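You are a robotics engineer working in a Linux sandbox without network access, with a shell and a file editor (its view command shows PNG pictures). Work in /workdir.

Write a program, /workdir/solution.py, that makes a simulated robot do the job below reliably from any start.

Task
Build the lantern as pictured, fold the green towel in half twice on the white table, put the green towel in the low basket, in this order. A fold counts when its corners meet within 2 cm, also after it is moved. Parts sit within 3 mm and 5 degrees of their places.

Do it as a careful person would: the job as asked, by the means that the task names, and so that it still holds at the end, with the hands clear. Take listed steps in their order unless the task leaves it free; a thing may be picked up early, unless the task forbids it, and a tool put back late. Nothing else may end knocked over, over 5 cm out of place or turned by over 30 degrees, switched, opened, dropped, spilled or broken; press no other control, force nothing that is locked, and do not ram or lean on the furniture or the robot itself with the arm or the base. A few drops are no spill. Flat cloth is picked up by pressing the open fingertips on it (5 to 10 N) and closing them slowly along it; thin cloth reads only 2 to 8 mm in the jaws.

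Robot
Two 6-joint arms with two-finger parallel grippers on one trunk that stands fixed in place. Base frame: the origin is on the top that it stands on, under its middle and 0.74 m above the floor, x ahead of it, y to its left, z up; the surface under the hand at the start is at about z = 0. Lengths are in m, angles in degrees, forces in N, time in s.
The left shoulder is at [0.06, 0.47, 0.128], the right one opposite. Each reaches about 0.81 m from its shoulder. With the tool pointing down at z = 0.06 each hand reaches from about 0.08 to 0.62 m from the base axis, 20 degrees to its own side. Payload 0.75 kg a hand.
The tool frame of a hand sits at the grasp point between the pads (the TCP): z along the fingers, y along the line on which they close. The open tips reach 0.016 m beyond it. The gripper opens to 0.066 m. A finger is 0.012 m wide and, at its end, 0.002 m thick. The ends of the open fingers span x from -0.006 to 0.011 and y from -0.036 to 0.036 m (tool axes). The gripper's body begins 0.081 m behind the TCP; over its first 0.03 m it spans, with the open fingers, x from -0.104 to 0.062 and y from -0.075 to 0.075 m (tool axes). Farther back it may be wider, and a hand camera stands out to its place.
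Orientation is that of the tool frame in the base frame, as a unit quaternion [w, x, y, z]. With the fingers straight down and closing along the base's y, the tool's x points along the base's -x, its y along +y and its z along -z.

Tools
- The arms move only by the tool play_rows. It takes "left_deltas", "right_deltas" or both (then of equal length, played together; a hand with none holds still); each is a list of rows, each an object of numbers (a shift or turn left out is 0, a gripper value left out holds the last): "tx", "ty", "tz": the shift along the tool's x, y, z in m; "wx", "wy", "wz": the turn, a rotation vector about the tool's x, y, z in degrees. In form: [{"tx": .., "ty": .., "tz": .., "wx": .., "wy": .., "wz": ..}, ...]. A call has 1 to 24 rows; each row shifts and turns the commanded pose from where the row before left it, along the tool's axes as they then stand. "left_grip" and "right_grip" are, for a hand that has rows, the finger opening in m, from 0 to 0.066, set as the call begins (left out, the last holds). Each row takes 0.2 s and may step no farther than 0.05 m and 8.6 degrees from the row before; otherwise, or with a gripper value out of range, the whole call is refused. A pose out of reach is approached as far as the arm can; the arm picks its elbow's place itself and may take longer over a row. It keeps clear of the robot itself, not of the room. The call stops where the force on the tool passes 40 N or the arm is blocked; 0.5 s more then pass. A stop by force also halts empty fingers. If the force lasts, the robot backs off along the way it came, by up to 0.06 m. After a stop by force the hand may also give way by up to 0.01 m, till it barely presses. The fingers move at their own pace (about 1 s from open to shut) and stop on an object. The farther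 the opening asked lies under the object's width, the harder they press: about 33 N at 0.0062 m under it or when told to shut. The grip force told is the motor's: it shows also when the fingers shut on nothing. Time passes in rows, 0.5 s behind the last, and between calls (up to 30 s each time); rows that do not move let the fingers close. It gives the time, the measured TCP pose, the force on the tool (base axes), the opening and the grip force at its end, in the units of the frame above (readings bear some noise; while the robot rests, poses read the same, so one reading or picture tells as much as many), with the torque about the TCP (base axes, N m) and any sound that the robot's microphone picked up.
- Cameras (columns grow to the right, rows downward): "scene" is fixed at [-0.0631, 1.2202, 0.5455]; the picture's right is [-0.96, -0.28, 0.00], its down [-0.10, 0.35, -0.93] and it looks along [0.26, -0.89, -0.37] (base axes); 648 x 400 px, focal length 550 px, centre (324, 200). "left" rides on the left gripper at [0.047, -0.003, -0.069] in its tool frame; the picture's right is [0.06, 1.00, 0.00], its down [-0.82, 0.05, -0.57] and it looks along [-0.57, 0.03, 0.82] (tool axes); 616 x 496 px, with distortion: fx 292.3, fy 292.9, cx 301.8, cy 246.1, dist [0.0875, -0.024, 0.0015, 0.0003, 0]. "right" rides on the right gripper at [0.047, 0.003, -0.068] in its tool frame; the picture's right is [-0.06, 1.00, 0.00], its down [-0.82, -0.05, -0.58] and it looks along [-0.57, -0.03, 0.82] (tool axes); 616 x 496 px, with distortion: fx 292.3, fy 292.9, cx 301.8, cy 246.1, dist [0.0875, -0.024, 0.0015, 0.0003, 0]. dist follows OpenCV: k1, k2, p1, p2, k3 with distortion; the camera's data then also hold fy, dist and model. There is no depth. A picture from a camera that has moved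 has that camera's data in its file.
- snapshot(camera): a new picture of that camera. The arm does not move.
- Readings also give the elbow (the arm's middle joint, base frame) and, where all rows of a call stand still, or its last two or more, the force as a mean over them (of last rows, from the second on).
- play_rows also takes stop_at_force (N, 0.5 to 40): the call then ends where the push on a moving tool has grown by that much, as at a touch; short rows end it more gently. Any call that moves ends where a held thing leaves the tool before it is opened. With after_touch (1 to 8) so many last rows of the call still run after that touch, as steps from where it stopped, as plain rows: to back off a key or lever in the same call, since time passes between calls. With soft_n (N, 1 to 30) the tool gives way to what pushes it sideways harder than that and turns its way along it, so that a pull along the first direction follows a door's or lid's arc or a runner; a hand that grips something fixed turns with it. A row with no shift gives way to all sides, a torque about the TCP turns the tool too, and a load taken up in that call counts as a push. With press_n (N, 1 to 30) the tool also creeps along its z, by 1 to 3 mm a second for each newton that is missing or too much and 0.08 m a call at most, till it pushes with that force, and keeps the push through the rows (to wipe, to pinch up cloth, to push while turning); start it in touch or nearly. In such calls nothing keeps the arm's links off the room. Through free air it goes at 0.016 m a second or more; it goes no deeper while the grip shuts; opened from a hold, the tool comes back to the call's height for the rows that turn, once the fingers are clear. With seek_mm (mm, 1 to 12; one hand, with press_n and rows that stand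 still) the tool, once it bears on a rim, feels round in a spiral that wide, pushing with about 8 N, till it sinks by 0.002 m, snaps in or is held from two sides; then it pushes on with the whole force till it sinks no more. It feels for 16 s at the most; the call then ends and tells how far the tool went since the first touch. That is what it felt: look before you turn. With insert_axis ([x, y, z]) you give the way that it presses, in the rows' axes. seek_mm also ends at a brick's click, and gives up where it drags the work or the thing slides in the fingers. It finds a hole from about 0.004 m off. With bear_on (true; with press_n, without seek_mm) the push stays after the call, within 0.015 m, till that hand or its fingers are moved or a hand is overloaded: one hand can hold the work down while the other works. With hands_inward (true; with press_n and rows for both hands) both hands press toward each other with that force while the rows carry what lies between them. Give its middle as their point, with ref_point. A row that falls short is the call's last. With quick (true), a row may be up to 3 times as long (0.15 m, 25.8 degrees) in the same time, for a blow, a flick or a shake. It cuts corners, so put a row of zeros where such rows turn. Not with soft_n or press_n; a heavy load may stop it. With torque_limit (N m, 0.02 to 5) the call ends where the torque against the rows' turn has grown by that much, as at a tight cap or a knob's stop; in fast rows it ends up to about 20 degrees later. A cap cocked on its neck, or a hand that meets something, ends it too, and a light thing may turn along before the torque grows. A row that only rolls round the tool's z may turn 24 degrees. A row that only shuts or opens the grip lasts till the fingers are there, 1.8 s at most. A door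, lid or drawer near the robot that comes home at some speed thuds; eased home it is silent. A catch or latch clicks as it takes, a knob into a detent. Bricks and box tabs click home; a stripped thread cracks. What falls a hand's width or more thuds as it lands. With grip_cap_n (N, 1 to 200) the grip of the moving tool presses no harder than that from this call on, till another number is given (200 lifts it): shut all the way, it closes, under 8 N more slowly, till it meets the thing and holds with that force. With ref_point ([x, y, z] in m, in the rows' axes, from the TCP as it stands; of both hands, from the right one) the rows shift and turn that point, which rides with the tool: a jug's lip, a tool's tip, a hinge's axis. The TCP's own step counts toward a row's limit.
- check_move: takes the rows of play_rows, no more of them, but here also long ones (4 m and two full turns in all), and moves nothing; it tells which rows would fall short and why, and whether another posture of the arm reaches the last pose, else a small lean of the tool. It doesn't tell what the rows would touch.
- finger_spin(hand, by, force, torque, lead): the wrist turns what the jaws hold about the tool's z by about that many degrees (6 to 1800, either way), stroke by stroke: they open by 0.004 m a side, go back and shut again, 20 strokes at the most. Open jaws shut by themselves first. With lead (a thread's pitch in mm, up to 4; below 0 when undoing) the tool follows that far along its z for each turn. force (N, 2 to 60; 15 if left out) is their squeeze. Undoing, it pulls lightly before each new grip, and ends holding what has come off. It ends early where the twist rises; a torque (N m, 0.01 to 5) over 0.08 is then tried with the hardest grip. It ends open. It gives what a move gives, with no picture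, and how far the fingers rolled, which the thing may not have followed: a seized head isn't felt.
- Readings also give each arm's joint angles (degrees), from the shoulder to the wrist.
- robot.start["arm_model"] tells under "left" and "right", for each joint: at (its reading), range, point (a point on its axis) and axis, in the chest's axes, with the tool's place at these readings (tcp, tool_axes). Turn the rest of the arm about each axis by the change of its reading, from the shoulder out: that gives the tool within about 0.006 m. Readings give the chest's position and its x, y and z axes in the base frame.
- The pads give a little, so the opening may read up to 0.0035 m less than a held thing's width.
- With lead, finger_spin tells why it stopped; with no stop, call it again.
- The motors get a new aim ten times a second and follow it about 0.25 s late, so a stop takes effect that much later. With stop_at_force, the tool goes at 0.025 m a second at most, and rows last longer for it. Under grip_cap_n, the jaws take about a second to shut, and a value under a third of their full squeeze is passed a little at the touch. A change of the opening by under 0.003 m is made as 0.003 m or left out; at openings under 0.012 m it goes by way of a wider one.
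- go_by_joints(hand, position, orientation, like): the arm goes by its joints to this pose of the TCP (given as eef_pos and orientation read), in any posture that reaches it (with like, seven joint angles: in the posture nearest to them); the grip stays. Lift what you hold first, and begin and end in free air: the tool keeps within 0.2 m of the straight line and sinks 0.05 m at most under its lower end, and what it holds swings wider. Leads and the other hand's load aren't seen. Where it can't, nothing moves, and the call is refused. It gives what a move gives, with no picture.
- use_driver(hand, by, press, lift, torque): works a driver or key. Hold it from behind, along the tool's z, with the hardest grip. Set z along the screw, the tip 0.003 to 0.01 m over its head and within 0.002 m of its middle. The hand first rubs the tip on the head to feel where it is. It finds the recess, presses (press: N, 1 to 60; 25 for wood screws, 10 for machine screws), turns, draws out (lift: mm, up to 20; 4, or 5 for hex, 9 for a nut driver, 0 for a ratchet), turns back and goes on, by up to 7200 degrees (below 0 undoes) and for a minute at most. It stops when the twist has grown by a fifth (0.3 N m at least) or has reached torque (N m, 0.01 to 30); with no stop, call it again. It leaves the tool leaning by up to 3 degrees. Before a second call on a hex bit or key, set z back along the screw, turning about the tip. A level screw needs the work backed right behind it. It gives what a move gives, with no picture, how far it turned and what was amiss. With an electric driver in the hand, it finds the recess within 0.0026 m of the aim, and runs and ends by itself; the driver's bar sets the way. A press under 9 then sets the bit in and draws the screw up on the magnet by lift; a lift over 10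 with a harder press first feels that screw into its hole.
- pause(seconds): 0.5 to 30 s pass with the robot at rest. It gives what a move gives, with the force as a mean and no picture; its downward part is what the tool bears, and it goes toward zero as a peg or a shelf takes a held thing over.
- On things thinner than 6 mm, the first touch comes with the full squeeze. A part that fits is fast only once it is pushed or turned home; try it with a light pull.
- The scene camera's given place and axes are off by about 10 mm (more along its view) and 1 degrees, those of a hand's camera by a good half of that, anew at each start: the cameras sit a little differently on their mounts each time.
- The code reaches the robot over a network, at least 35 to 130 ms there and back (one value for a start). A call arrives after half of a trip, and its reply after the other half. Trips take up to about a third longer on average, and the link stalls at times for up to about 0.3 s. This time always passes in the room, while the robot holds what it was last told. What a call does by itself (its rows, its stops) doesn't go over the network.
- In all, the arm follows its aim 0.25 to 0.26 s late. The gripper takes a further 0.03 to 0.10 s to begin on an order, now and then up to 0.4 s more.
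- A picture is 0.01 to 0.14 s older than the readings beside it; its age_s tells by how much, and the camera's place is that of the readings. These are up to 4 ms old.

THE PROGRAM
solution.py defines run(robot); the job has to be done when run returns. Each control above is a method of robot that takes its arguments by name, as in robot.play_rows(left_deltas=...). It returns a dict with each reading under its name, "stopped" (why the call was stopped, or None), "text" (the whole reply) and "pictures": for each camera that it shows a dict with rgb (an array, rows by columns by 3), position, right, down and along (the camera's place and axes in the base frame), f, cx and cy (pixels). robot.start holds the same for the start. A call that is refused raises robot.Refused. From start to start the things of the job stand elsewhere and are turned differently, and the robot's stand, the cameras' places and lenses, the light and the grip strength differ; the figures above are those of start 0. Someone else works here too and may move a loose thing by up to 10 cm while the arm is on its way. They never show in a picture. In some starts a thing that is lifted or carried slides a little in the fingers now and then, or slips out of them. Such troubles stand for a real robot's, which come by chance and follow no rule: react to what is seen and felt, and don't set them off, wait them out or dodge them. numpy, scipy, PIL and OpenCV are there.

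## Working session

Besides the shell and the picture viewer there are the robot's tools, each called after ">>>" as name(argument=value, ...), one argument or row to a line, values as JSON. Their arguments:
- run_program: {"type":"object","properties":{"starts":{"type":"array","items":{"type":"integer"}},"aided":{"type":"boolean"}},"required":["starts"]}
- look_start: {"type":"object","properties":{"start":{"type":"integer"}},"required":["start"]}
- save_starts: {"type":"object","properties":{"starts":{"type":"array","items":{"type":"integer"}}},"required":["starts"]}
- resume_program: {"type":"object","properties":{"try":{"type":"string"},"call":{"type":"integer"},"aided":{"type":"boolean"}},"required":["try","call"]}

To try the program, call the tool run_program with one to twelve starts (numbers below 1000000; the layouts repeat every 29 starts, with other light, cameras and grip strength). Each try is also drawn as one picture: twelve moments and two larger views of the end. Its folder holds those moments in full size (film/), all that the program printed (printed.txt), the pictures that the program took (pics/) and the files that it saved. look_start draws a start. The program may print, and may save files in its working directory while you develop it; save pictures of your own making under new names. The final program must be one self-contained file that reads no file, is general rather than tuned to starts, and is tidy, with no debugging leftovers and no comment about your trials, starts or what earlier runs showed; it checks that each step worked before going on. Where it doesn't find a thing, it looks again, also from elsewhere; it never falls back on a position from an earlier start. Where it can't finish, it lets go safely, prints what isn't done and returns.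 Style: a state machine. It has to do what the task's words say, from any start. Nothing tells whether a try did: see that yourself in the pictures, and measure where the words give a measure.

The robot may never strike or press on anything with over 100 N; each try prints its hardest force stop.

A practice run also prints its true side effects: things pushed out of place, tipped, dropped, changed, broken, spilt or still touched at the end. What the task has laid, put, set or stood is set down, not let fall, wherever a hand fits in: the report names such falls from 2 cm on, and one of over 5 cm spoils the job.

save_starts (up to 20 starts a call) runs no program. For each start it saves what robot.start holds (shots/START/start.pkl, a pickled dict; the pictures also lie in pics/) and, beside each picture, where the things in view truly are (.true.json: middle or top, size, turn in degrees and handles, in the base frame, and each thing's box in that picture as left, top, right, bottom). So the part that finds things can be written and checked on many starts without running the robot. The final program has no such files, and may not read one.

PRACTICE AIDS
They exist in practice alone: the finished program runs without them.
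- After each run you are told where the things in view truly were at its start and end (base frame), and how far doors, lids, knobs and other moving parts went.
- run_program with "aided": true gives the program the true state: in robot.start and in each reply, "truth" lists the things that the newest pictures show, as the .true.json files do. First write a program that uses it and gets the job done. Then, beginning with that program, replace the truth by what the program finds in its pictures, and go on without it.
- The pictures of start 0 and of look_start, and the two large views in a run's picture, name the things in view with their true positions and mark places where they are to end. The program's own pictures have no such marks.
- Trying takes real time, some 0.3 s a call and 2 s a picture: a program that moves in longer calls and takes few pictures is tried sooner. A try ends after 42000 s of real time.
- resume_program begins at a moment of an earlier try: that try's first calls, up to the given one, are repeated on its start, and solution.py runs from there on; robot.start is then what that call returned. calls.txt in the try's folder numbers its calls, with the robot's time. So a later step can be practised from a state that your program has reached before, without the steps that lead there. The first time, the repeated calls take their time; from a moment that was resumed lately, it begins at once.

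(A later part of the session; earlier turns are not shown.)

```bash
cd /workdir && cat src/70_towel*
```

```text
# ---------------------------------------------------------------- handling the towel

LOOKOUTS = [(0.35, 0.1, 0.0), (0.35, -0.2, 0.0), (0.35, -0.45, 0.0), (0.35, 0.35, 0.0)]
# How far the towel may lie from its place, by the number of folds: ahead or back, to the left, to the right, turned.
LEEWAY = [(0.015, 0.015, 0.015, 8), (0.045, 0.025, 0.018, 12), (0.07, 0.14, 0.021, 25)]
LANDING = -0.02                            # how far to the right the left hand can lay an edge down while it leans back
INSET = 0.018                              # how far from its tip the fingers take a corner
CORNER_OPENING = 0.064
# How far the hands aim beyond their goals and beside them. The inner layers of the second fold come out longer
# than the outer ones; the first fold is laid aside by half of that, so that both pairs of corners share it.
FIRST_AIM, SECOND_AIM = {"left": (0.0215, 0.0095), "right": (0.033, 0.014)}, {"left": (0.022, 0.0005)}
# The way of the lower fingertip in under the folded towel: the share of the depth, and how far beside the hold.
SLICE, SLICE_LEAN = [(-0.33, 0.105), (0.22, 0.055), (0.61, 0.022), (0.83, -0.008), (1.0, 0.006)], 42
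PIN = (0.135, -0.07)                       # where the other hand holds it meanwhile: inward from the corner, and across
# The way of the fingertips as they lay it in the basket: along it, share of the way across, height, lean, rows.
# The hand leans as the towel lands just as it did when it took it, so that the upper half keeps its length.
LAY = [(0.07, 0.1, 0.315, 30, 6), (0.15, 0.1, 0.218, 42, 7), (0.118, 0.15, 0.183, 42, 4), (0.046, 0.35, 0.107, 42, 6),
       (-0.012, 0.45, 0.055, 30, 5), (-0.046, 0.45, 0.038, 30, 4)]
OPEN_END, OPEN_SIDE = -1, 1                # the edges that meet at the corners of the folded towel
TUG_ASIDE = {OPEN_END: -0.022, OPEN_SIDE: 0.028}
TUG_LEAN, TUG_STROKE = 15, 0.014
EMPTY = 0.001                              # fingers that shut farther than this hold no cloth
HOLDING = {1: 0.002, 2: 0.004, 4: 0.0085}  # and farther than this, not all of so many layers
HANGING = 0.008                            # the same for four layers once they hang in them


def within_reach(arm, tips, R):
    """The hand with its fingertips at a point, leaning away from the shoulder as far as that takes."""
    for lean in range(0, 61):
        pose = tips_at(tips, turned(direction(arm.bearing(tips) - 90) * lean) @ R)
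        joints = arm.joints_for(pose)
        if joints is not None and joints[2] > 36:
            return pose
    raise Trouble(f"the {arm.side} hand cannot reach {tips.round(3)}")


def at_ease(arm, *poses):
    """Whether the arm reaches these poses with some way left in every joint."""
    joints = [arm.joints_for(pose, margin=4) for pose in poses]
    return all(q is not None and 36 < q[2] < 155 for q in joints)


def track(arm, stops):
    """Rows that take the fingertips through these (point, axes, number of rows)."""
    last, path = Pose(arm.target.outward(TIPS), arm.target.R), []
    for point, R, count in stops:
        goal = Pose(point, within_reach(arm, point, R).R)
        between = [last.toward(goal, (i + 1) / count) for i in range(count)]
        path += [arm.needs(within_reach(arm, pose.p, pose.R)) for pose in between]
        last = goal
    return path


def rise_angle(layers, opening):
    """The lean at which one fingertip stands on the table and the other on so many layers."""
    return np.degrees(np.arcsin(min(0.5, (0.0035, 0.0055)[layers - 1] / max(opening, MM))))


def edge_at(rim, across):
    """How far inward the towel begins at a place beside a corner."""
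    inward = rim[(np.abs(rim[:, 1] - across) < 0.008) & (-0.02 < rim[:, 0]) & (rim[:, 0] < 0.035), 0]
    return inward[inward < inward.min() + 0.01].mean() - 0.001 if len(inward) else 0.0


class Pinch:
    """A hand's hold on an edge of the towel: the outer finger comes from beside it, the inner one from above."""

    def __init__(self, arm, inward, facing, aside=0.0, depth=0.04, opening=0.055):
        self.arm, self.inward, self.opening = arm, inward, opening
        self.along, self.across = direction(inward), direction(inward + 90)
        self.facing = facing               # where the camera looks, from the inward heading
        self.aside = aside                 # how far the hold is from the corner, along `across`
        self.depth = depth                 # and how far from the edge
        self.nod = 0.0

    def axes(self, lean, nod=0.0):
        """The hand with its fingertips leaning inward, and by `nod` the way that the camera looks."""
        return turned(-self.across * lean) @ hand_axes(self.inward + self.facing, nod)

    def pose(self, tips, lean):
        return tips_at(tips, self.axes(lean, self.nod))

    def gape(self, opening, lean):
        """From between the fingertips to the tip of the inner finger."""
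        jaws = self.axes(lean, self.nod)[:, 1]
        return jaws * np.sign(jaws @ self.along) * opening / 2


class Hands:
    """What the two hands can do with cloth: look at it, slide it, take it, carry it and let it go."""

    def __init__(self, rig, lantern):
        self.rig, self.left, self.right = rig, rig.left, rig.right
        self.lantern, self.basket = lantern, None
        self.paths, self.summit = {}, 0    # the carry under way, and the row from which it goes on rather than back

    def other(self, arm):
        return self.right if arm is self.left else self.left

    def nearer_arm(self, point):
        return self.left if point[1] > 0 else self.right

    def room(self, arm, pose, opening=OPEN):
        """How far the hand in this pose stays from the other hand, the lantern, the trunk, the basket and the table's back."""
        points, others = pose.outward(hand_hull(opening)), self.other(arm).target.outward(hand_hull(0.0))
        posts = np.array([(*self.lantern[:2], FOOT.radius, SEAT[CROWN] + CROWN.height), (0, 0, 0.05, 0.5)])
        return min(np.linalg.norm(points[:, None] - others, axis=2).min() - 0.025, clearance(points, posts),
                   self.basket.clearance(points) - 0.004, (0.545 + 0.3 * points[:, 2] - points[:, 0]).min())

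    def reach(self, arm, pose):
        """Goes to a pose over the lantern and the basket, or just over the towel if it is near."""
        arm.travel(pose, 0.07 if length((arm.target.p - pose.p)[:2]) < 0.08 else 0.15, OPEN)

    def park(self, arm):
        bearing = -35 if arm is self.left else 35
        pose = Pose(at_height(arm.shoulder + direction(bearing) * 0.2, 0.22), hand_axes(bearing))
        if length(arm.target.p - pose.p) > 0.02:
            arm.travel(pose, 0.15, OPEN)

    def camera_over(self, arm, spot, yaw, height, lean=0):
        """The hand with its camera at this height and the spot in the part of the picture that the fingers leave free."""
        for lean in range(lean, 50, 2):
            R = hand_axes(yaw, lean)
            eye = at_height(spot, height) - direction(yaw) * height * np.tan(np.radians(lean + 14))
            pose = Pose(eye - R @ arm.mount.p, R)
            if arm.reaches(pose) and arm.needs(pose)[2] > 34:
                return pose
        raise Trouble(f"the {arm.side} hand cannot look at {spot.round(3)}")

    def look_at(self, spot):
        arm = self.nearer_arm(spot)
        self.park(self.other(arm))
        arm.travel(self.camera_over(arm, spot, arm.bearing(spot), 0.32), 0.15, OPEN)
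        return arm.look()

    def inspect(self, arm, corner):
        """A close view of a corner of the towel."""
        ways = []
        for aside in (0, -20, 20, -40, 40, -60, 60):
            for lean in (14, 6):
                try:
                    pose = self.camera_over(arm, corner.tip, corner.inward + aside, 0.165, lean)
                except Trouble:
                    continue
                ways += [pose] if self.room(arm, pose) > 0.015 else []
        self.reach(arm, ways[0] if ways else self.camera_over(arm, corner.tip, arm.bearing(corner.tip), 0.2))
        return arm.look()

    def settle(self, arm, point, R, opening=None):
        """Brings the fingertips to rest at a point in free air, from above."""
        for attempt in range(5):
            arm.play(arm.ease_down(tips_at(point, R), 0.005), opening)
            if length(arm.tips - point) < 0.0012:
                break

    def touch(self, arm, point, R, opening=None, deepest=0.016):
        """Lowers the fingertips till they bear on something at this point or not far below it; gives their height."""
        lag = 0.002 * max(1.0, length((point - arm.shoulder)[:2]) / 0.39) ** 2     # less than this is the joints' friction
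        self.settle(arm, point + UP * 0.013, R, opening)
        for height in point[2] + np.arange(0.003, -deepest, -0.0015):
            arm.move(tips_at(at_height(point, height), R), step=0.003, free=False)
            if arm.tips[2] > height + lag:
                return arm.tips[2]
        raise Trouble("the fingers find nothing to rest on")

    def slide(self, grip, goal, turn, layers):
        """Slides and turns the towel by pressing the open fingertips on it."""
        def poses(yaw, lean, z):
            return [tips_at(at_height(grip + (goal - grip) * share, z), hand_axes(yaw + turn * share, lean))
                    for share in np.linspace(0, 1, 7)]

        ways = [(lean + abs(wrapped(yaw + turn / 2 - arm.bearing(grip))) / 10, arm, yaw, lean)
                for arm in (self.left, self.right) for yaw in heading(goal - grip) + np.array([0, 180]) for lean in range(0, 46, 3)
                if at_ease(arm, *poses(yaw, lean, 0.0), *poses(yaw, lean, 0.06))]
        if not ways:
            raise Trouble("the towel is out of reach")
        _, arm, yaw, lean = min(ways, key=lambda way: way[0])
        self.park(self.other(arm))
        self.reach(arm, poses(yaw, lean, 0.06)[0])
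        height = self.touch(arm, at_height(grip, layers * LAYER), hand_axes(yaw, lean)) - 0.0035
        arm.move(*poses(yaw, lean, height), step=0.008, free=False)
        note("slid", arm.side, lean, grip / MM, (goal - grip) / MM, turn, (arm.tips - goal) / MM, arm.force)
        arm.move(arm.target.shifted(UP * 0.05), step=0.01)

    def way_to(self, arm, corner):
        """The hand's axes for a corner: the fingers close across it, and lean only along it."""
        ways = []
        for half_turn in (0, 180):
            for skew in range(-15, 16, 5):
                for lean in range(-21, 46, 3):
                    poses = [tips_at(corner.inset(INSET) + UP * z, hand_axes(corner.inward + half_turn + skew, lean)) for z in (0, 0.05)]
                    if at_ease(arm, *poses):
                        room = min(0.02, *(self.room(arm, pose, CORNER_OPENING) for pose in poses))
                        awkward = abs(lean) * (2 if lean < 0 else 1) + 1.5 * abs(skew) + half_turn / 10 + abs(arm.needs(poses[0])[5]) / 10
                        ways += [(awkward - 2 * room / MM, poses[0].R)] if room > 0 else []
        if not ways:
            raise Trouble("a corner of the towel is out of reach")
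        return min(ways, key=lambda way: way[0])[1]

    def hover(self, arm, point, R):
        """Brings the fingertips down to a point, and no lower, as they begin to shut: that makes the arm sink a little."""
        aim = point
        for attempt in range(3):
            self.settle(arm, point + UP * 0.0145, R, CORNER_OPENING)
            arm.move(tips_at(aim, R), step=0.002, free=False)
            arm.hold_still(2, grip=CORNER_OPENING - 0.008)
            note("hover", (arm.tips - point) / MM)
            if abs(arm.tips[2] - point[2]) < 0.0018:
                break
            aim = aim + UP * (point[2] - arm.tips[2]) / 2

    def take(self, arm, corner, below=0):
        """Takes a corner from above: one that lies within the towel, or one with so many layers right under it."""
        for attempt in range(2):
            R = self.way_to(arm, corner)
            self.reach(arm, tips_at(corner.inset(INSET) + UP * 0.05, R))
            guess, corner = corner, find_corner(arm.look(), corner, 0.04)
            if corner is None:
                raise Trouble("a corner of the towel is not where it was")
            if length(corner.tip - guess.tip) < 0.025 and abs(wrapped(corner.inward - guess.inward)) < 15:
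                break
        place, beside = corner.inset(INSET), at_height(corner.inset(-0.025), 0)
        under = self.touch(arm, beside if below else at_height(place, LAYER), R, CORNER_OPENING) + below * LAYER
        height = under + 0.0055            # the fingers shut just clear of the cloth below, and lower each time they miss
        for attempt in range(6):
            self.hover(arm, at_height(place, height), R)
            height = min(height - 0.0005, arm.tips[2] - 0.001)
            at = arm.tips - at_height(place, under)
            arm.hold_still(5, grip=0)
            note("take", arm.side, "touch", under / MM, "shut", at / MM, (arm.tips[2] - under) / MM, "lean", 180 - Pose(R=R).tilt(), "w", arm.opening / MM)
            if arm.opening > HOLDING[max(below, 1)]:
                return corner
        raise Trouble("the fingers have missed the towel")

    def sight_edge(self, pinch, corner, layers, stations):
        """Looks closely at the edge beside a corner, with a nod that suits these (inward, across, lean) of the fingertips.
        Gives a frame at the corner, with x inward, and the towel's rim in it."""
        arm, height = pinch.arm, level((layers + 1) // 2)
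        frame = Pose(at_height(corner.tip, 0), about_z(pinch.inward))

        def poses(nod):
            lookout = frame.outward(np.array([0.01, np.clip(pinch.aside, -0.02, 0.02), 0])) - pinch.axes(0, max(nod, 0))[:, 2] * 0.08
            places = [(lookout, 4 * layers)] + [(frame.outward(np.array([x, y, 0])), tilt) for x, y, tilt in stations]
            return [tips_at(place, pinch.axes(tilt, nod)) for place, tilt in places]

        for attempt in range(2):
            nods = [nod for nod in range(-30, 31, 3) if at_ease(arm, *poses(nod))]
            if not nods:
                raise Trouble("an edge of the towel is out of reach")
            pinch.nod = min(nods, key=abs)
            self.reach(arm, poses(pinch.nod)[0])
            view = arm.look()
            guess, corner = corner, find_corner(view, Corner(at_height(corner.tip, height), corner.inward), 0.035, uppermost=False)
            if corner is None:
                raise Trouble("a corner of the towel is not where it was")
            frame = Pose(at_height(corner.tip, 0), frame.R)
            if length((corner.tip - guess.tip)[:2]) < 0.025:
                break
        return frame, frame.inward(np.pad(Spread([view], height).rim, ((0, 0), (0, 1))))

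    def straddle(self, pinch, corner, layers):
        """Sets the open fingers astride the edge beside a corner and presses them down."""
        arm, lean = pinch.arm, rise_angle(layers, pinch.opening)
        scooping = [(pinch.depth, pinch.aside, rise_angle(layers, 0))] if layers > 1 else []
< truncated lines 267-400 >
            if spread.area > 0.01 and len(spread.unseen) < 8:
                self.spread = spread.measure()
                self.size = self.size or spread.depth * spread.width
                self.folds = int(np.clip(round(np.log2(self.size / (spread.depth * spread.width))), 0, 2))
                self.open_corner = Corner(spread.corners[0].tip, spread.turn + 45)
                note("spread", self.folds, spread.area * 1e4, spread.middle[:2] / MM, spread.turn, *[c.tip[:2] / MM for c in spread.corners])
                return spread
            if spread.area > 0.01:
                crowd = (np.linalg.norm(spread.unseen[:, None] - spread.unseen, axis=2) < 0.1).sum(1)
                spots.insert(0, at_height(spread.unseen[crowd.argmax()], 0))
        raise Trouble("the towel is not wholly in sight")

    def flaps(self):
        """The corners that lie turned over on the open towel, each with the place where it belongs."""
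        flaps = [(self.spread.flap(corner), corner.tip) for corner in self.spread.corners]
        return [(flap, place) for flap, place in flaps if flap]

    def turn_back(self, corners, below=0):
        """Each hand takes a corner and lays it out flat at its place."""
        stops = {}
        for arm, (corner, place) in corners.items():
            start = self.hands.take(arm, corner, below).tip
            way, half, R = unit(at_height(place - start, 0)), length(place - start) / 2, arm.target.R
            stops[arm] = [(at_height(start + way * (half - 0.015), max(half - 0.025, 0.035)), R, 6 + 3 * below),
                          (at_height(place - way * min(0.065, 0.8 * half), 0.035), turned(np.cross(UP, way) * 15) @ R, 7 + 3 * below)]
        self.hands.carry(stops, 1)
        self.hands.release(*stops)

    def open_flap(self):
        corner, place = self.flaps()[-1]
        arm = self.hands.nearer_arm(0.7 * corner.tip + 0.3 * place)
        self.hands.park(self.hands.other(arm))
        self.turn_back({arm: (corner, place)})

    def open_fold(self):
        spread = self.spread
        back = direction(spread.turn) * 2 * spread.depth if self.folds == 1 else direction(spread.turn + 90) * 2 * spread.width
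        self.turn_back({arm: (top, top.tip + back + unit(back) * 0.04) for arm, top in self.tops.items()}, self.folds)

    def place(self):
        """The middle and the turn that the towel should have for the next step: in reach, clear of the basket and the lantern."""
        basket, half = self.hands.basket, self.spread.width / 2
        rim = basket.frame.outward(np.array([[-1, 1, 0], [1, 1, 0]]) * [basket.LENGTH / 2, basket.WIDTH / 2, 0])[:, 1].max()
        right_end = max(min((-0.16, -0.16, -0.11)[self.folds], self.hands.lantern[1] - 0.11 - 2 * half), rim + 0.155)
        if self.folds == 0 and right_end + 2 * half > self.left.shoulder[1] - 0.07:      # the left hand needs room before its own arm
            return np.array([0.335, right_end + half, 0.0]), -5
        return np.array([(0.325, 0.275, 0.275)[self.folds], right_end + half, 0.0]), 0

    def out_of_place(self):
        (place, slant), (along, leftward, rightward, turn) = self.place(), LEEWAY[self.folds]
        off = place - self.spread.middle
        return abs(off[0]) > along or not -leftward < off[1] < rightward or abs(slant - self.spread.turn) > turn

    def slide(self):
        (place, slant), middle = self.place(), self.spread.middle
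        way, turn = place - middle, slant - self.spread.turn
        if length(way) < 0.03 and abs(turn) > 5:                   # it is turned by drawing one end aside
            way = direction(self.spread.turn + 90) * np.sign(way[1])
        grip = middle if self.folds == 2 else self.spread.leading_spot(way, 0.038)
        self.hands.slide(grip, place + about_z(turn) @ (grip - middle), turn, 2 ** self.folds)
        self.spread.middle = place

    def fold(self, pinches, goals, span, aim, lean):
        """Lifts the pinched edge upright, sights the goals of its corners again and lays it down on them."""
        hands, layers = self.hands, 2 ** self.folds
        arms, rows = [pinch.arm for pinch in pinches], int(span / 0.035)
        note("shut", *[arm.opening / MM for arm in arms]); tr(self, '')
        if any(arm.opening < HOLDING[layers] for arm in arms):
            raise Trouble("the fingers have missed the towel")
        self.goals = dict(zip(arms, goals))

        def stop(pinch, height, lean, rows, back=0.0, nod=0.0):
            """The fingertips with so much of the cloth hanging from them, the rest lying where it belongs."""
            height, (beyond, beside) = min(height, span / 2 - pinch.depth), aim[pinch.arm.side]
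            place = (at_height(self.goals[pinch.arm].tip, height + 0.002 + 0.006 * layers) + pinch.across * (pinch.aside + beside)
                     + pinch.along * (beyond - pinch.depth - height - back))
            return place, pinch.axes(lean, nod), rows

        def lift(pinch):
            """The way up. For the second fold it draws the rest of the towel along to where its goal is to lie."""
            start = at_height(pinch.arm.tips, 0.025) + pinch.along * 0.015, pinch.arm.target.R, 3
            if self.folds == 0:
                return [start, stop(pinch, span, 12, rows, 0.01)]
            taut, R, _ = stop(pinch, span, 12, rows, 0.112)
            return [start, (taut + pinch.across * 0.02, R, rows), stop(pinch, span, 12, 4, 0.01, -12)]

        def sight_goal(pinch):
            """The cloth in the jaws may hide the goal or pass for it; in doubt the hand turns aside and looks again."""
            expected = self.goals[pinch.arm]

            def stray(corner):
                return abs((corner.tip - expected.tip) @ pinch.across) if corner else np.inf

            seen = find_corner(pinch.arm.look(), expected, 0.04 + 0.02 * self.folds, uppermost=False)
            if self.folds and stray(seen) > 0.007:
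                hands.carry({pinch.arm: [stop(pinch, span, 2, 2, 0.01, -12)]}, 0, free=True)
                seen = min(seen, find_corner(pinch.arm.look(), expected, 0.06, uppermost=False), key=stray)
            note("goal", pinch.arm.side, ((seen or expected).tip - expected.tip)[:2] / MM)
            return seen or expected

        def landing(pinch):
            """The way down, on which the hand leans back as far as the robot's body lets it."""
            for back in range(lean, 9, -4):
                place, R, _ = last = stop(pinch, 0.015 + 0.005 * layers, -back, 5)
                if not pinch.arm.meets_robot(*(within_reach(pinch.arm, place + pinch.along * 0.005 + shift, R) for shift in (0, away))):
                    break
            note("landing", back)
            return [stop(pinch, span, 10, 2), stop(pinch, 0.05, -0.6 * back, rows), last]

        away = pinches[0].along * 0.04 + UP * 0.035
        hands.carry({pinch.arm: lift(pinch) for pinch in pinches}, 3, free=True)
        for pinch in pinches:
            self.goals[pinch.arm] = sight_goal(pinch)
            if self.folds:                 # the more pleats the jaws hold, the farther from the fingers the corners come down
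                pinch.aside -= np.interp(pinch.arm.opening, (0.005, 0.0058), (0.009, 0.0))
                pinch.depth += np.interp(pinch.arm.opening, (0.0073, 0.0083), (0.0, 0.004))
        hands.carry({pinch.arm: landing(pinch) for pinch in pinches}, 0)
        hands.release(*arms, opening=0.03, away=away)

    def fold_once(self):
        near_right, far_right, far_left, near_left = self.spread.corners
        inward, arms = self.spread.turn + 180, (self.right, self.left)
        pinches = [Pinch(self.right, inward, -90, -0.018, opening=0.045), Pinch(self.left, inward, 90, 0.018, opening=0.045)]
        for pinch, corner in zip(pinches, (far_right, far_left)):
            self.hands.straddle(pinch, corner, 1)
        self.rig.play({arm: [None] * 5 for arm in arms}, dict.fromkeys(arms, 0), free=False)
        for pinch in pinches:              # any other hold than on a plain pleat leaves less of the edge beyond the jaws
            pinch.depth -= np.interp(pinch.arm.opening, (0.003, 0.004, 0.008), (0.005, 0.0, 0.004))
        goals = [Corner(goal.tip - direction(inward) * 0.015, goal.inward) for goal in (near_right, near_left)]
        self.fold(pinches, goals, self.spread.depth, FIRST_AIM, 35)

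    def fold_twice(self):
        near_right, _, _, near_left = self.spread.corners
        pinch = Pinch(self.left, self.spread.turn - 90, 90, 0.05, 0.043, 0.049)
        self.hands.park(self.right)
        self.hands.straddle(pinch, near_left, 2)
        self.hands.scoop(pinch)
        goal = Corner(near_right.tip - pinch.along * np.clip(LANDING - near_right.tip[1], 0, 0.17), near_right.inward)
        self.fold([pinch], [goal], self.spread.width, SECOND_AIM, 28)

    def corners_meet(self, tolerance):
        """Whether the uppermost corners lie on those below; one that doesn't show is taken to lie where it was sighted."""
        near_right, _, _, near_left = self.spread.corners
        corners = {self.right: near_right, self.left: near_left} if self.folds == 1 else {self.left: near_right}
        self.hands.park(self.right)
        gaps, self.tops = [], {}
        for arm, corner in corners.items():
            highest, lowest = (Corner(at_height(corner.tip, level(layers)), corner.inward) for layers in (2 * self.folds, 1))
            view = self.hands.inspect(arm, highest)
            fallen_short = self.folds == 1 and find_corner(view, Corner(highest.inset(0.1), corner.inward), 0.07)
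            top = fallen_short or find_corner(view, highest, 0.035) or find_corner(view, highest, 0.07)
            outline = find_corner(view, lowest, 0.035, uppermost=False) or find_corner(view, lowest, 0.07, uppermost=False)
            if top is None or outline is None:
                raise Trouble("a corner of the fold is not to be seen")
            self.tops[arm], goal = top, self.goals.get(arm, outline)
            gaps += [length((top.tip - lower.tip)[:2]) for lower in (outline, goal)]
            self.overhang = (goal.tip - outline.tip) @ direction(self.spread.turn + 90)
            note("misfit", arm.side, (top.tip - outline.tip)[:2] / MM, (top.tip - goal.tip)[:2] / MM)
        if max(gaps) > tolerance:
            return False
        self.goals, self.ledges = {}, {}
        return True

    def even_up(self, edge, allowed, floor=0.0):
        """Draws the uppermost layer out if it ends too far short of the others, as long as that helps; tells whether it did."""
        top = floor + level(2 ** self.folds)
        pinch = Pinch(self.right, self.open_corner.inward - 45 * edge, 90 * edge, TUG_ASIDE[edge], opening=0.032)
        self.hands.park(self.left)
        frame, rim = self.hands.sight_edge(pinch, self.open_corner, 4, [(0.02, pinch.aside, TUG_LEAN)])
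        self.spread.middle = self.spread.middle + at_height(frame.p - self.open_corner.tip, 0)
        self.open_corner.tip = frame.p
        ledge = ledge_width(self.right.look(), frame, edge, top)
        note("ledge", ledge / MM)
        self.ledges.setdefault(edge, []).append(ledge)
        in_vain = np.sum(np.diff(self.ledges[edge]) > -0.0015)
        if ledge < allowed or in_vain > (1 if ledge > 0.018 else 0):
            return False
        inward = edge_at(rim, pinch.aside) + max(0.005, ledge - 0.02) + 0.006 * in_vain
        self.hands.tug(pinch, frame.outward(np.array([inward, pinch.aside, top - 0.007])))
        return True

    def pick_up(self):
        """Takes all four layers by their open end, beside the corners, and lifts them till they hang free."""
        hands, arm, corner, self.ledges = self.hands, self.right, self.open_corner, {}
        self.pinch = pinch = Pinch(arm, self.spread.turn + 90, -90, -0.032, np.clip(0.04 + self.overhang, 0.038, 0.05))
        hands.slice_under(pinch, corner)
        note("shut", arm.opening / MM); tr(self, '')
        if arm.opening < HOLDING[4]:
            raise Trouble("the fingers have not caught all layers")
        start = arm.tips

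        def lift(*stops, free=True):
            hands.carry({arm: [(at_height(start, z) + pinch.along * inward, pinch.axes(lean, pinch.nod), rows)
                               for inward, z, lean, rows in stops]}, len(stops), free)

        lift((0.025, 0.075, 30, 5), (0.068, 0.13, 24, 5))
        strip = corner.tip + pinch.along * 0.043 - pinch.across * 0.05
        green, _, valid = cloth_from_above(arm.look(), Chart(strip - (0.03, 0.012, 0), strip + (0.03, 0.012, 0), 0.002), level(1))
        note("left behind", (green * valid).sum() / valid.sum() * 100, valid.mean() * 100)
        left_behind = (green * valid).sum() > 0.65 * valid.sum()
        if left_behind:                    # the rising fold has pushed that layer aside
            start = start + pinch.across * 0.008
        if left_behind or arm.opening < HANGING:
            lift((0.035, 0.075, 30, 5), (0.0, start[2] + 0.003, SLICE_LEAN, 5), free=False)
            raise Trouble("the lowest layer is not in the hold")
        lift((0.075, 0.22, 12, 4), (0.075, 0.33, 12, 4))

    def lay_in(self):
        """Sights the basket again, lets the towel's lower end down at its far end and draws the rest toward the near end."""
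        hands, arm = self.hands, self.right
        centred = self.spread.depth / 2 + self.pinch.aside

        def over_basket(x, y, z, lean, rows):
            point, axes = hands.basket.frame.outward(np.array([x, y, z])), Pinch(arm, hands.basket.turn, -90).axes
            lean = next((less for less in range(lean, 0, -3) if at_ease(arm, tips_at(point, axes(less)))), 12)
            return point, axes(lean), rows

        known = hands.basket
        for x, y, rows in ((0.0, 0.13, 16), (0.08, 0.06, 4), (-0.08, 0.06, 5)):
            hands.carry({arm: [over_basket(x, y, 0.33, 12, rows)]}, 0, free=True)
            seen = find_basket([arm.look()], hands.basket.middle, 3, known.turn + np.arange(-30, 31, 1.5))
            if seen and length(seen.middle - known.middle) < 0.015:
                hands.basket = known
                break
            hands.basket = seen or hands.basket
        self.layer_lost = arm.opening < HANGING - 0.0006
        stops = [over_basket(x, centred * share, z, lean, rows) for x, share, z, lean, rows in LAY]
        note("lean", *[180 - Pose(R=R).tilt() for _, R, _ in stops])
        hands.carry({arm: stops}, 0); tr(self, '')
        hands.release(arm, away=-arm.target.R[:, 2] * 0.07)

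    def lies_in_basket(self):
        basket = self.hands.basket
        spread = Spread([self.hands.look_at(basket.middle + direction(basket.turn) * end) for end in (-0.1, 0.04)], 0.025)
        note("inside", spread.area * 1e4, basket.overstep(np.pad(spread.rim, ((0, 0), (0, 1)))) / MM)
        if spread.area < 0.02 or basket.overstep(np.pad(spread.rim, ((0, 0), (0, 1)))) > 0.008:
            return False
        self.open_corner = Corner(spread.measure().corners[3].tip, spread.turn - 45)
        return True
```

```bash
cd /workdir && cat src/90_job.py && sed -n 262,402p src/70_towel.py
```

```text
# ---------------------------------------------------------------- the job

class Job:
    """The state machine. Each state does one step and names the next; trouble leads to its fallback state."""

    FALLBACK = {"survey": "survey", "place_foot": "put_back", "pick_part": "put_back", "stand_part_up": "put_back",
                "fit_part": "put_back", "check_part": "put_back", "put_back": "put_back", "find_basket": "find_basket",
                "even_first_fold": "fold_twice", "even_end": "even_side", "even_side": "look_before_lifting",
                "check_basket": "finish", "even_in_basket": "finish"}
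    SETBACKS, ATTEMPTS = 16, 10            # allowed for one part or one fold; and how often the towel is handled for a fold
    TOLERANCE = {1: 0.023, 2: 0.045}       # how far apart the corners of a fresh fold may seem to lie
    MEETING = 0.02                         # and how far in the end

    def __init__(self, robot):
        self.rig = Rig(robot)
        self.lantern, self.towel = Lantern(self.rig), None
        self.state, self.setbacks, self.attempts = "survey", 0, 0
        self.parts = list(PARTS)           # still to be put in place
        self.carried = False               # whether the part in turn has been over the lantern
        self.good_folds, self.in_basket = 0, False

    def step(self):
        try:
            self.state = getattr(self, self.state)()
        except (Trouble, self.rig.robot.Refused) as trouble:
            print(f"{self.state}: {trouble}")
            note("TROUBLE", trouble)
            grave = isinstance(trouble, Jam) or self.state in ("survey", "check_fold")      # more of the same seldom helps
            self.setbacks += 5 if grave else 1
            if self.state == "finish":
                self.state = None
            else:
                self.state = self.FALLBACK.get(self.state, "let_go") if self.setbacks <= self.SETBACKS else "finish"

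    def park(self, arm, bearing):
        arm.travel(Pose(at_height(arm.shoulder + direction(bearing) * 0.24, 0.24), hand_axes(bearing)), 0.2, OPEN)

    def survey(self):
        self.park(self.rig.right, 40)
        self.lantern.survey(-2 * self.setbacks)
        self.park(self.rig.left, 0)
        self.lantern.calibrate_other_arm(self.rig.right)
        self.park(self.rig.right, 40)
        return "place_foot"

    def next_part(self):
        self.parts.pop(0)
        self.setbacks, self.carried = 0, False
        return "pick_part" if self.parts else "find_basket"

    def place_foot(self):
        site = self.lantern.site()
        if length((site - self.lantern.places[FOOT])[:2]) > 0.01:
            self.lantern.pick(FOOT)
            self.lantern.set_down(FOOT, site)
            if not self.lantern.find_foot(self.rig.left.look(), 0.006):
                raise Trouble("the foot does not stand where it was set down")
        return self.next_part()

    def pick_part(self):
        self.lantern.pick(self.parts[0])
        return "stand_part_up" if is_lying(Pose(R=self.lantern.tilt)) else "fit_part"

    def stand_part_up(self):
        self.lantern.set_down(self.parts[0], self.lantern.stood_at)
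        return "pick_part"

    def fit_part(self):
        self.carried = True
        self.lantern.fit(self.parts[0])
        return "check_part"

    def check_part(self):
        self.carried = False
        if not self.lantern.is_seated(self.parts[0]):
            raise Trouble(f"the {self.parts[0].name} does not sit in its place")
        self.lantern.accept(self.parts[0])
        return self.next_part()

    def put_back(self):
        fallen = self.lantern.part_lost or self.carried and not self.lantern.is_holding()
        self.lantern.put_back(self.parts[0])
        self.carried, self.lantern.part_lost = fallen, False
        if self.lantern.foot_lost:
            self.lantern.look_for(FOOT)
        if self.parts[0] is FOOT:
            return "place_foot"
        return "check_part" if fallen else "pick_part"

    def find_basket(self):
        self.towel = self.towel or Towel(self.rig, self.lantern.places[FOOT])
        self.towel.find_basket()
        return "look_at_towel"

    def look_at_towel(self):
        towel = self.towel
        towel.look_over()
        if self.good_folds == 2 and towel.hands.basket.overstep(towel.spread.middle[None]) < 0:
            return "check_basket"
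        self.good_folds = min(self.good_folds, towel.folds)
        if towel.folds > self.good_folds:
            return "check_fold"
        if towel.folds == 0 and towel.flaps():
            return "open_flap"
        return "slide_towel" if towel.out_of_place() else ("fold_once", "even_first_fold", "even_end")[towel.folds]

    def attempt(self, action):
        """Does something to the towel, unless that has been tried too often."""
        self.attempts += 1
        if self.attempts > self.ATTEMPTS:
            self.setbacks = self.SETBACKS
            raise Trouble("the towel does not do as it should")
        action()

    def open_flap(self):
        self.attempt(self.towel.open_flap)
        return "look_at_towel"

    def slide_towel(self):
        self.attempt(self.towel.slide)
        return "look_at_towel"

    def fold_once(self):
        self.attempt(self.towel.fold_once)
        return "look_at_towel"

    def fold_twice(self):
        self.attempt(self.towel.fold_twice)
        return "look_at_towel"

    def check_fold(self):
        if not self.towel.corners_meet(self.TOLERANCE[self.towel.folds]):
            print("check_fold: the corners do not meet")
            return "open_fold"
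        self.good_folds, self.setbacks, self.attempts = self.towel.folds, 0, 0
        return "slide_towel" if self.towel.out_of_place() else ("even_first_fold", "even_end")[self.good_folds - 1]

    def open_fold(self):
        self.attempt(self.towel.open_fold)
        return "look_at_towel"

    def even_first_fold(self):
        return "even_first_fold" if self.towel.even_up(OPEN_SIDE, 0.0075) else "fold_twice"

    def even_end(self):
        return "even_end" if self.towel.even_up(OPEN_END, 0.0135) else "even_side"

    def even_side(self):
        return "even_side" if self.towel.even_up(OPEN_SIDE, 0.0085) else "look_before_lifting"

    def look_before_lifting(self):
        self.towel.look_over()
        return "slide_towel" if self.towel.out_of_place() else "pick_up_towel"

    def pick_up_towel(self):
        self.attempt(self.towel.pick_up)
        return "lay_in_basket"

    def lay_in_basket(self):
        self.towel.lay_in()
        return "check_basket"

    def check_basket(self):
        self.in_basket = self.towel.lies_in_basket()
        return "even_in_basket" if self.in_basket else "finish"

    def even_in_basket(self):
        return "even_in_basket" if self.towel.even_up(OPEN_END, 0.0175, Basket.FLOOR) else "finish"

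    def let_go(self):
        self.towel.hands.let_go()
        return "find_basket" if self.good_folds == 2 else "look_at_towel"

    def finish(self):
        """Frees both hands, takes them out of the way and tells what is left undone."""
        undone = [f"the lantern's {shape.name} is not in its place" for shape in self.parts]
        undone += ["the towel is not folded twice"] * (self.good_folds < 2) + ["the towel is not in the basket"] * (not self.in_basket)
        if self.in_basket and (self.towel.layer_lost or self.towel.ledges.get(OPEN_END, [np.inf])[-1] > self.MEETING):
            undone.append("the corners of the towel are not seen to meet")
        print("Not done: " + "; ".join(undone) if undone else "Done.")
        if self.towel:
            self.towel.hands.let_go()
        elif self.lantern.held is not None:
            self.lantern.put_back(self.parts[0])
        self.park(self.rig.left, -20)
        self.park(self.rig.right, 20)


def run(robot):
    job = Job(robot)
    while job.state:
        job.step()

    def straddle(self, pinch, corner, layers):
        """Sets the open fingers astride the edge beside a corner and presses them down."""
        arm, lean = pinch.arm, rise_angle(layers, pinch.opening)
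        scooping = [(pinch.depth, pinch.aside, rise_angle(layers, 0))] if layers > 1 else []
        frame, rim = self.sight_edge(pinch, corner, layers, [(0.01, pinch.aside, lean)] + scooping)
        edge, R = frame.outward(np.array([edge_at(rim, pinch.aside), pinch.aside, 0])), pinch.axes(lean, pinch.nod)
        middle = edge + pinch.along * (pinch.depth - pinch.opening / 2)
        touch = self.touch(arm, middle + UP * layers * 0.002, R, pinch.opening)
        give = 0.007 * length((middle - arm.shoulder)[:2])             # the arm is the softer the farther it reaches
        arm.move(tips_at(at_height(middle, touch - give), R), step=0.002, free=False)
        pinch.depth, pinch.aside = (arm.tips - edge) @ pinch.along + pinch.opening / 2, frame.inward(arm.tips)[1]
        note("pinch", arm.side, "nod", pinch.nod, "off", frame.inward(edge)[0] / MM, "touch", touch / MM, "a", pinch.depth / MM, "side", pinch.aside / MM, arm.force)

    def narrow(self, arm, opening, pose, step):
        """Sets the grip on the way to a pose; loose cloth between the fingers comes and goes, so that is no slip."""
        for attempt in range(3):
            try:
                return arm.play(arm.line(pose, step=step) + [None] * (1 if opening else 3), opening, free=False)
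            except Slip:
                continue
            except Jam:
                pose = pose.shifted(UP * 0.002)

    def scoop(self, pinch):
        """Shuts the fingers on two layers in stages. The inner one pins them, the outer one scoops along the table."""
        pin = pinch.arm.target.outward(TIPS) + pinch.gape(pinch.opening, rise_angle(2, pinch.opening))
        for opening, lift in ((0.037, 0), (0.026, 0), (0.014, 0.0007), (0, 0.002)):
            lean = rise_angle(2, opening)
            self.narrow(pinch.arm, opening, pinch.pose(pin + UP * lift - pinch.gape(opening or 0.006, lean), lean), 0.007)

    def pin(self, arm, spot, yaw):
        """Holds the folded towel down with the open fingertips, if the hand finds room there."""
        for lean, skew in ((30, 0), (30, 20), (40, 0), (20, 20), (20, 40)):
            R = hand_axes(yaw + skew, lean)
            poses = [tips_at(spot + UP * z, R) for z in (0.0, 0.05)]
            if at_ease(arm, *poses) and min(self.room(arm, pose) for pose in poses) > 0.015:
                self.reach(arm, poses[1])
                arm.move(tips_at(at_height(spot, self.touch(arm, spot, R) - 0.0035), R), step=0.003, free=False)
                note("pin", lean, skew, arm.tips / MM, arm.force)
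                return

    def slice_under(self, pinch, corner):
        """Draws the outer fingertip along the edge and in under all four layers, while the other hand keeps them in place.
        Then the inner one comes down on them."""
        arm, way = pinch.arm, [(share * pinch.depth, pinch.aside - beside) for share, beside in SLICE]
        frame, rim = self.sight_edge(pinch, corner, 4, [(x + 0.02, y, SLICE_LEAN) for x, y in way])
        places = [frame.outward(np.array([x + edge_at(rim, y), y, 0])) for x, y in way]

        def outer_tip_at(place, opening=pinch.opening):
            return pinch.pose(place + pinch.gape(opening, SLICE_LEAN), SLICE_LEAN)

        start = outer_tip_at(places[0])
        if self.basket.clearance(start.outward(hand_hull(pinch.opening))) < 0.005:
            raise Trouble("the basket is in the hand's way")
        arm.play(arm.line(start.shifted(UP * 0.025)), pinch.opening)
        self.pin(self.other(arm), frame.outward(np.array([*PIN, 4 * LAYER])), pinch.inward - 180)
        table = UP * (self.touch(arm, start.outward(TIPS), start.R) - start.outward(TIPS)[2] - 0.001)
        note("pinch", arm.side, "depth", pinch.depth / MM, "edge", np.array([edge_at(rim, y) for x, y in way]) / MM, "nod", pinch.nod, "touch", table[2] / MM + 1)
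        arm.move(*(outer_tip_at(place + table) for place in places), step=0.005, free=False)
        for opening in (0.035, 0.02, 0):
            self.narrow(arm, opening, outer_tip_at(places[-1] + table, opening or 0.012), 0.005)
        self.park(self.other(arm))

    def tug(self, pinch, pin):
        """Draws the uppermost layer toward the edge: the outer fingertip pins those that stand out, the inner one drags it."""
        arm, narrower = pinch.arm, pinch.opening - TUG_STROKE
        start = pinch.pose(pin + pinch.gape(pinch.opening, TUG_LEAN), TUG_LEAN)
        in_basket = self.basket.overstep(pin[None]) < 0
        if in_basket and self.basket.overstep(start.outward(hand_hull(pinch.opening))) > 0:
            raise Trouble("the basket is in the hand's way")
        arm.play(arm.line(start.shifted(UP * 0.035)), pinch.opening)
        self.touch(arm, start.outward(TIPS), start.R, deepest=0.0095 if in_basket else 0.016)    # wires let a fingertip sink in
        note("tips", (arm.target.p - start.p + pin) / MM, arm.force, "room", self.basket.overstep(start.outward(hand_hull(pinch.opening))) / MM)
        self.narrow(arm, narrower, arm.target.shifted(-pinch.gape(TUG_STROKE, TUG_LEAN)), 0.007)
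        self.narrow(arm, narrower, arm.target.shifted(UP * 0.04 - pinch.along * 0.014), 0.005)

    def carry(self, stops, summit, free=False):
        """Moves the hands together through their stops; after so many of these there is no way back."""
        self.paths = {arm: [arm.aim] + track(arm, stops[arm]) for arm in stops}
        self.summit = sum(stop[2] for stop in next(iter(stops.values()))[:summit])
        note("room", *[min(self.room(a, a.true_pose(q), 0.005) for q in p[len(p) // 2:]) / MM for a, p in self.paths.items()])
        self.rig.play({arm: path[1:] for arm, path in self.paths.items()}, {}, free=free)
        note("carried", *[(arm.tips - stops[arm][-1][0]) / MM for arm in stops], *[arm.opening / MM for arm in stops])
        self.paths = {}

    def release(self, *arms, opening=0.04, away=UP * 0.05):
        self.rig.play({arm: [None] * 4 for arm in arms}, {arm: opening for arm in arms}, free=False)
        self.rig.play({arm: track(arm, [(arm.target.outward(TIPS) + away, arm.target.R, 5)]) for arm in arms}, {})

    def let_go(self):
        """Ends a carry that was cut short, at its nearer end, and opens the hands there."""
        paths, self.paths = self.paths, {}
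        if any(EMPTY < arm.opening < 0.03 for arm in paths):
            row = int(np.mean([np.abs(np.array(path) - arm.joints).sum(1).argmin() for arm, path in paths.items()]))
            self.rig.play({arm: path[row:] if row > self.summit else path[row:0:-1] for arm, path in paths.items()}, {}, free=False)
        for arm in (self.left, self.right):
            if EMPTY < arm.opening < 0.03 and arm.tips[2] > 0.1:
                arm.play(track(arm, [(at_height(arm.tips, 0.09), arm.target.R, 12)]), free=False)
            if arm.opening < 0.03 or arm.tips[2] < 0.03:
                self.release(arm, opening=max(0.04, arm.opening), away=-arm.target.R[:, 2] * 0.06)


class Towel:
    """The towel's part of the job. The first fold goes from far to near, the second from left to right."""

    def __init__(self, rig, lantern):
        self.hands, self.left, self.right = Hands(rig, lantern), rig.left, rig.right
        self.rig = rig
        self.spread = None                 # the towel as last seen
        self.size = None                   # of the open towel
        self.folds = 0
        self.goals = {}                    # the corners on which each hand has laid its own
        self.tops = {}                     # and its own, as they were seen to lie there
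        self.overhang = 0.0                # how far other layers stand out beyond the lowest
        self.open_corner = None            # where all four corners lie, when it is folded twice
        self.ledges = {}                   # how far the uppermost layer has been seen to end short at each edge
        self.pinch = None                  # the hold by which the folded towel is carried
        self.layer_lost = False            # whether a layer has slipped from it on the way

    def find_basket(self):
        hands, views = self.hands, []
        for spot in sorted(np.array(LOOKOUTS), key=lambda spot: spot[1]):
            views.append(hands.look_at(spot))
            basket = find_basket(views, spot, 3)
            if basket:
                views += [hands.look_at(basket.middle + direction(basket.turn) * end) for end in (-0.12, 0.06)]
                basket = find_basket(views, basket.middle, 4, basket.turn + np.arange(-9, 9.1, 1))
            if basket:
                hands.basket = basket
                return
        raise Trouble("the basket is not in sight")

    def look_over(self):
        """Looks till the towel's whole outline has been seen, and tells from its size how often it is folded."""
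        views, spots = [], ([self.spread.middle] if self.spread else []) + list(np.array(LOOKOUTS))
        while spots and len(views) < 10:
            views.append(self.hands.look_at(spots.pop(0)))
            spread = Spread(views, level(min(self.folds + 1, 2)))
            if spread.area > 0.01 and len(spread.unseen) < 8:
                self.spread = spread.measure()
```

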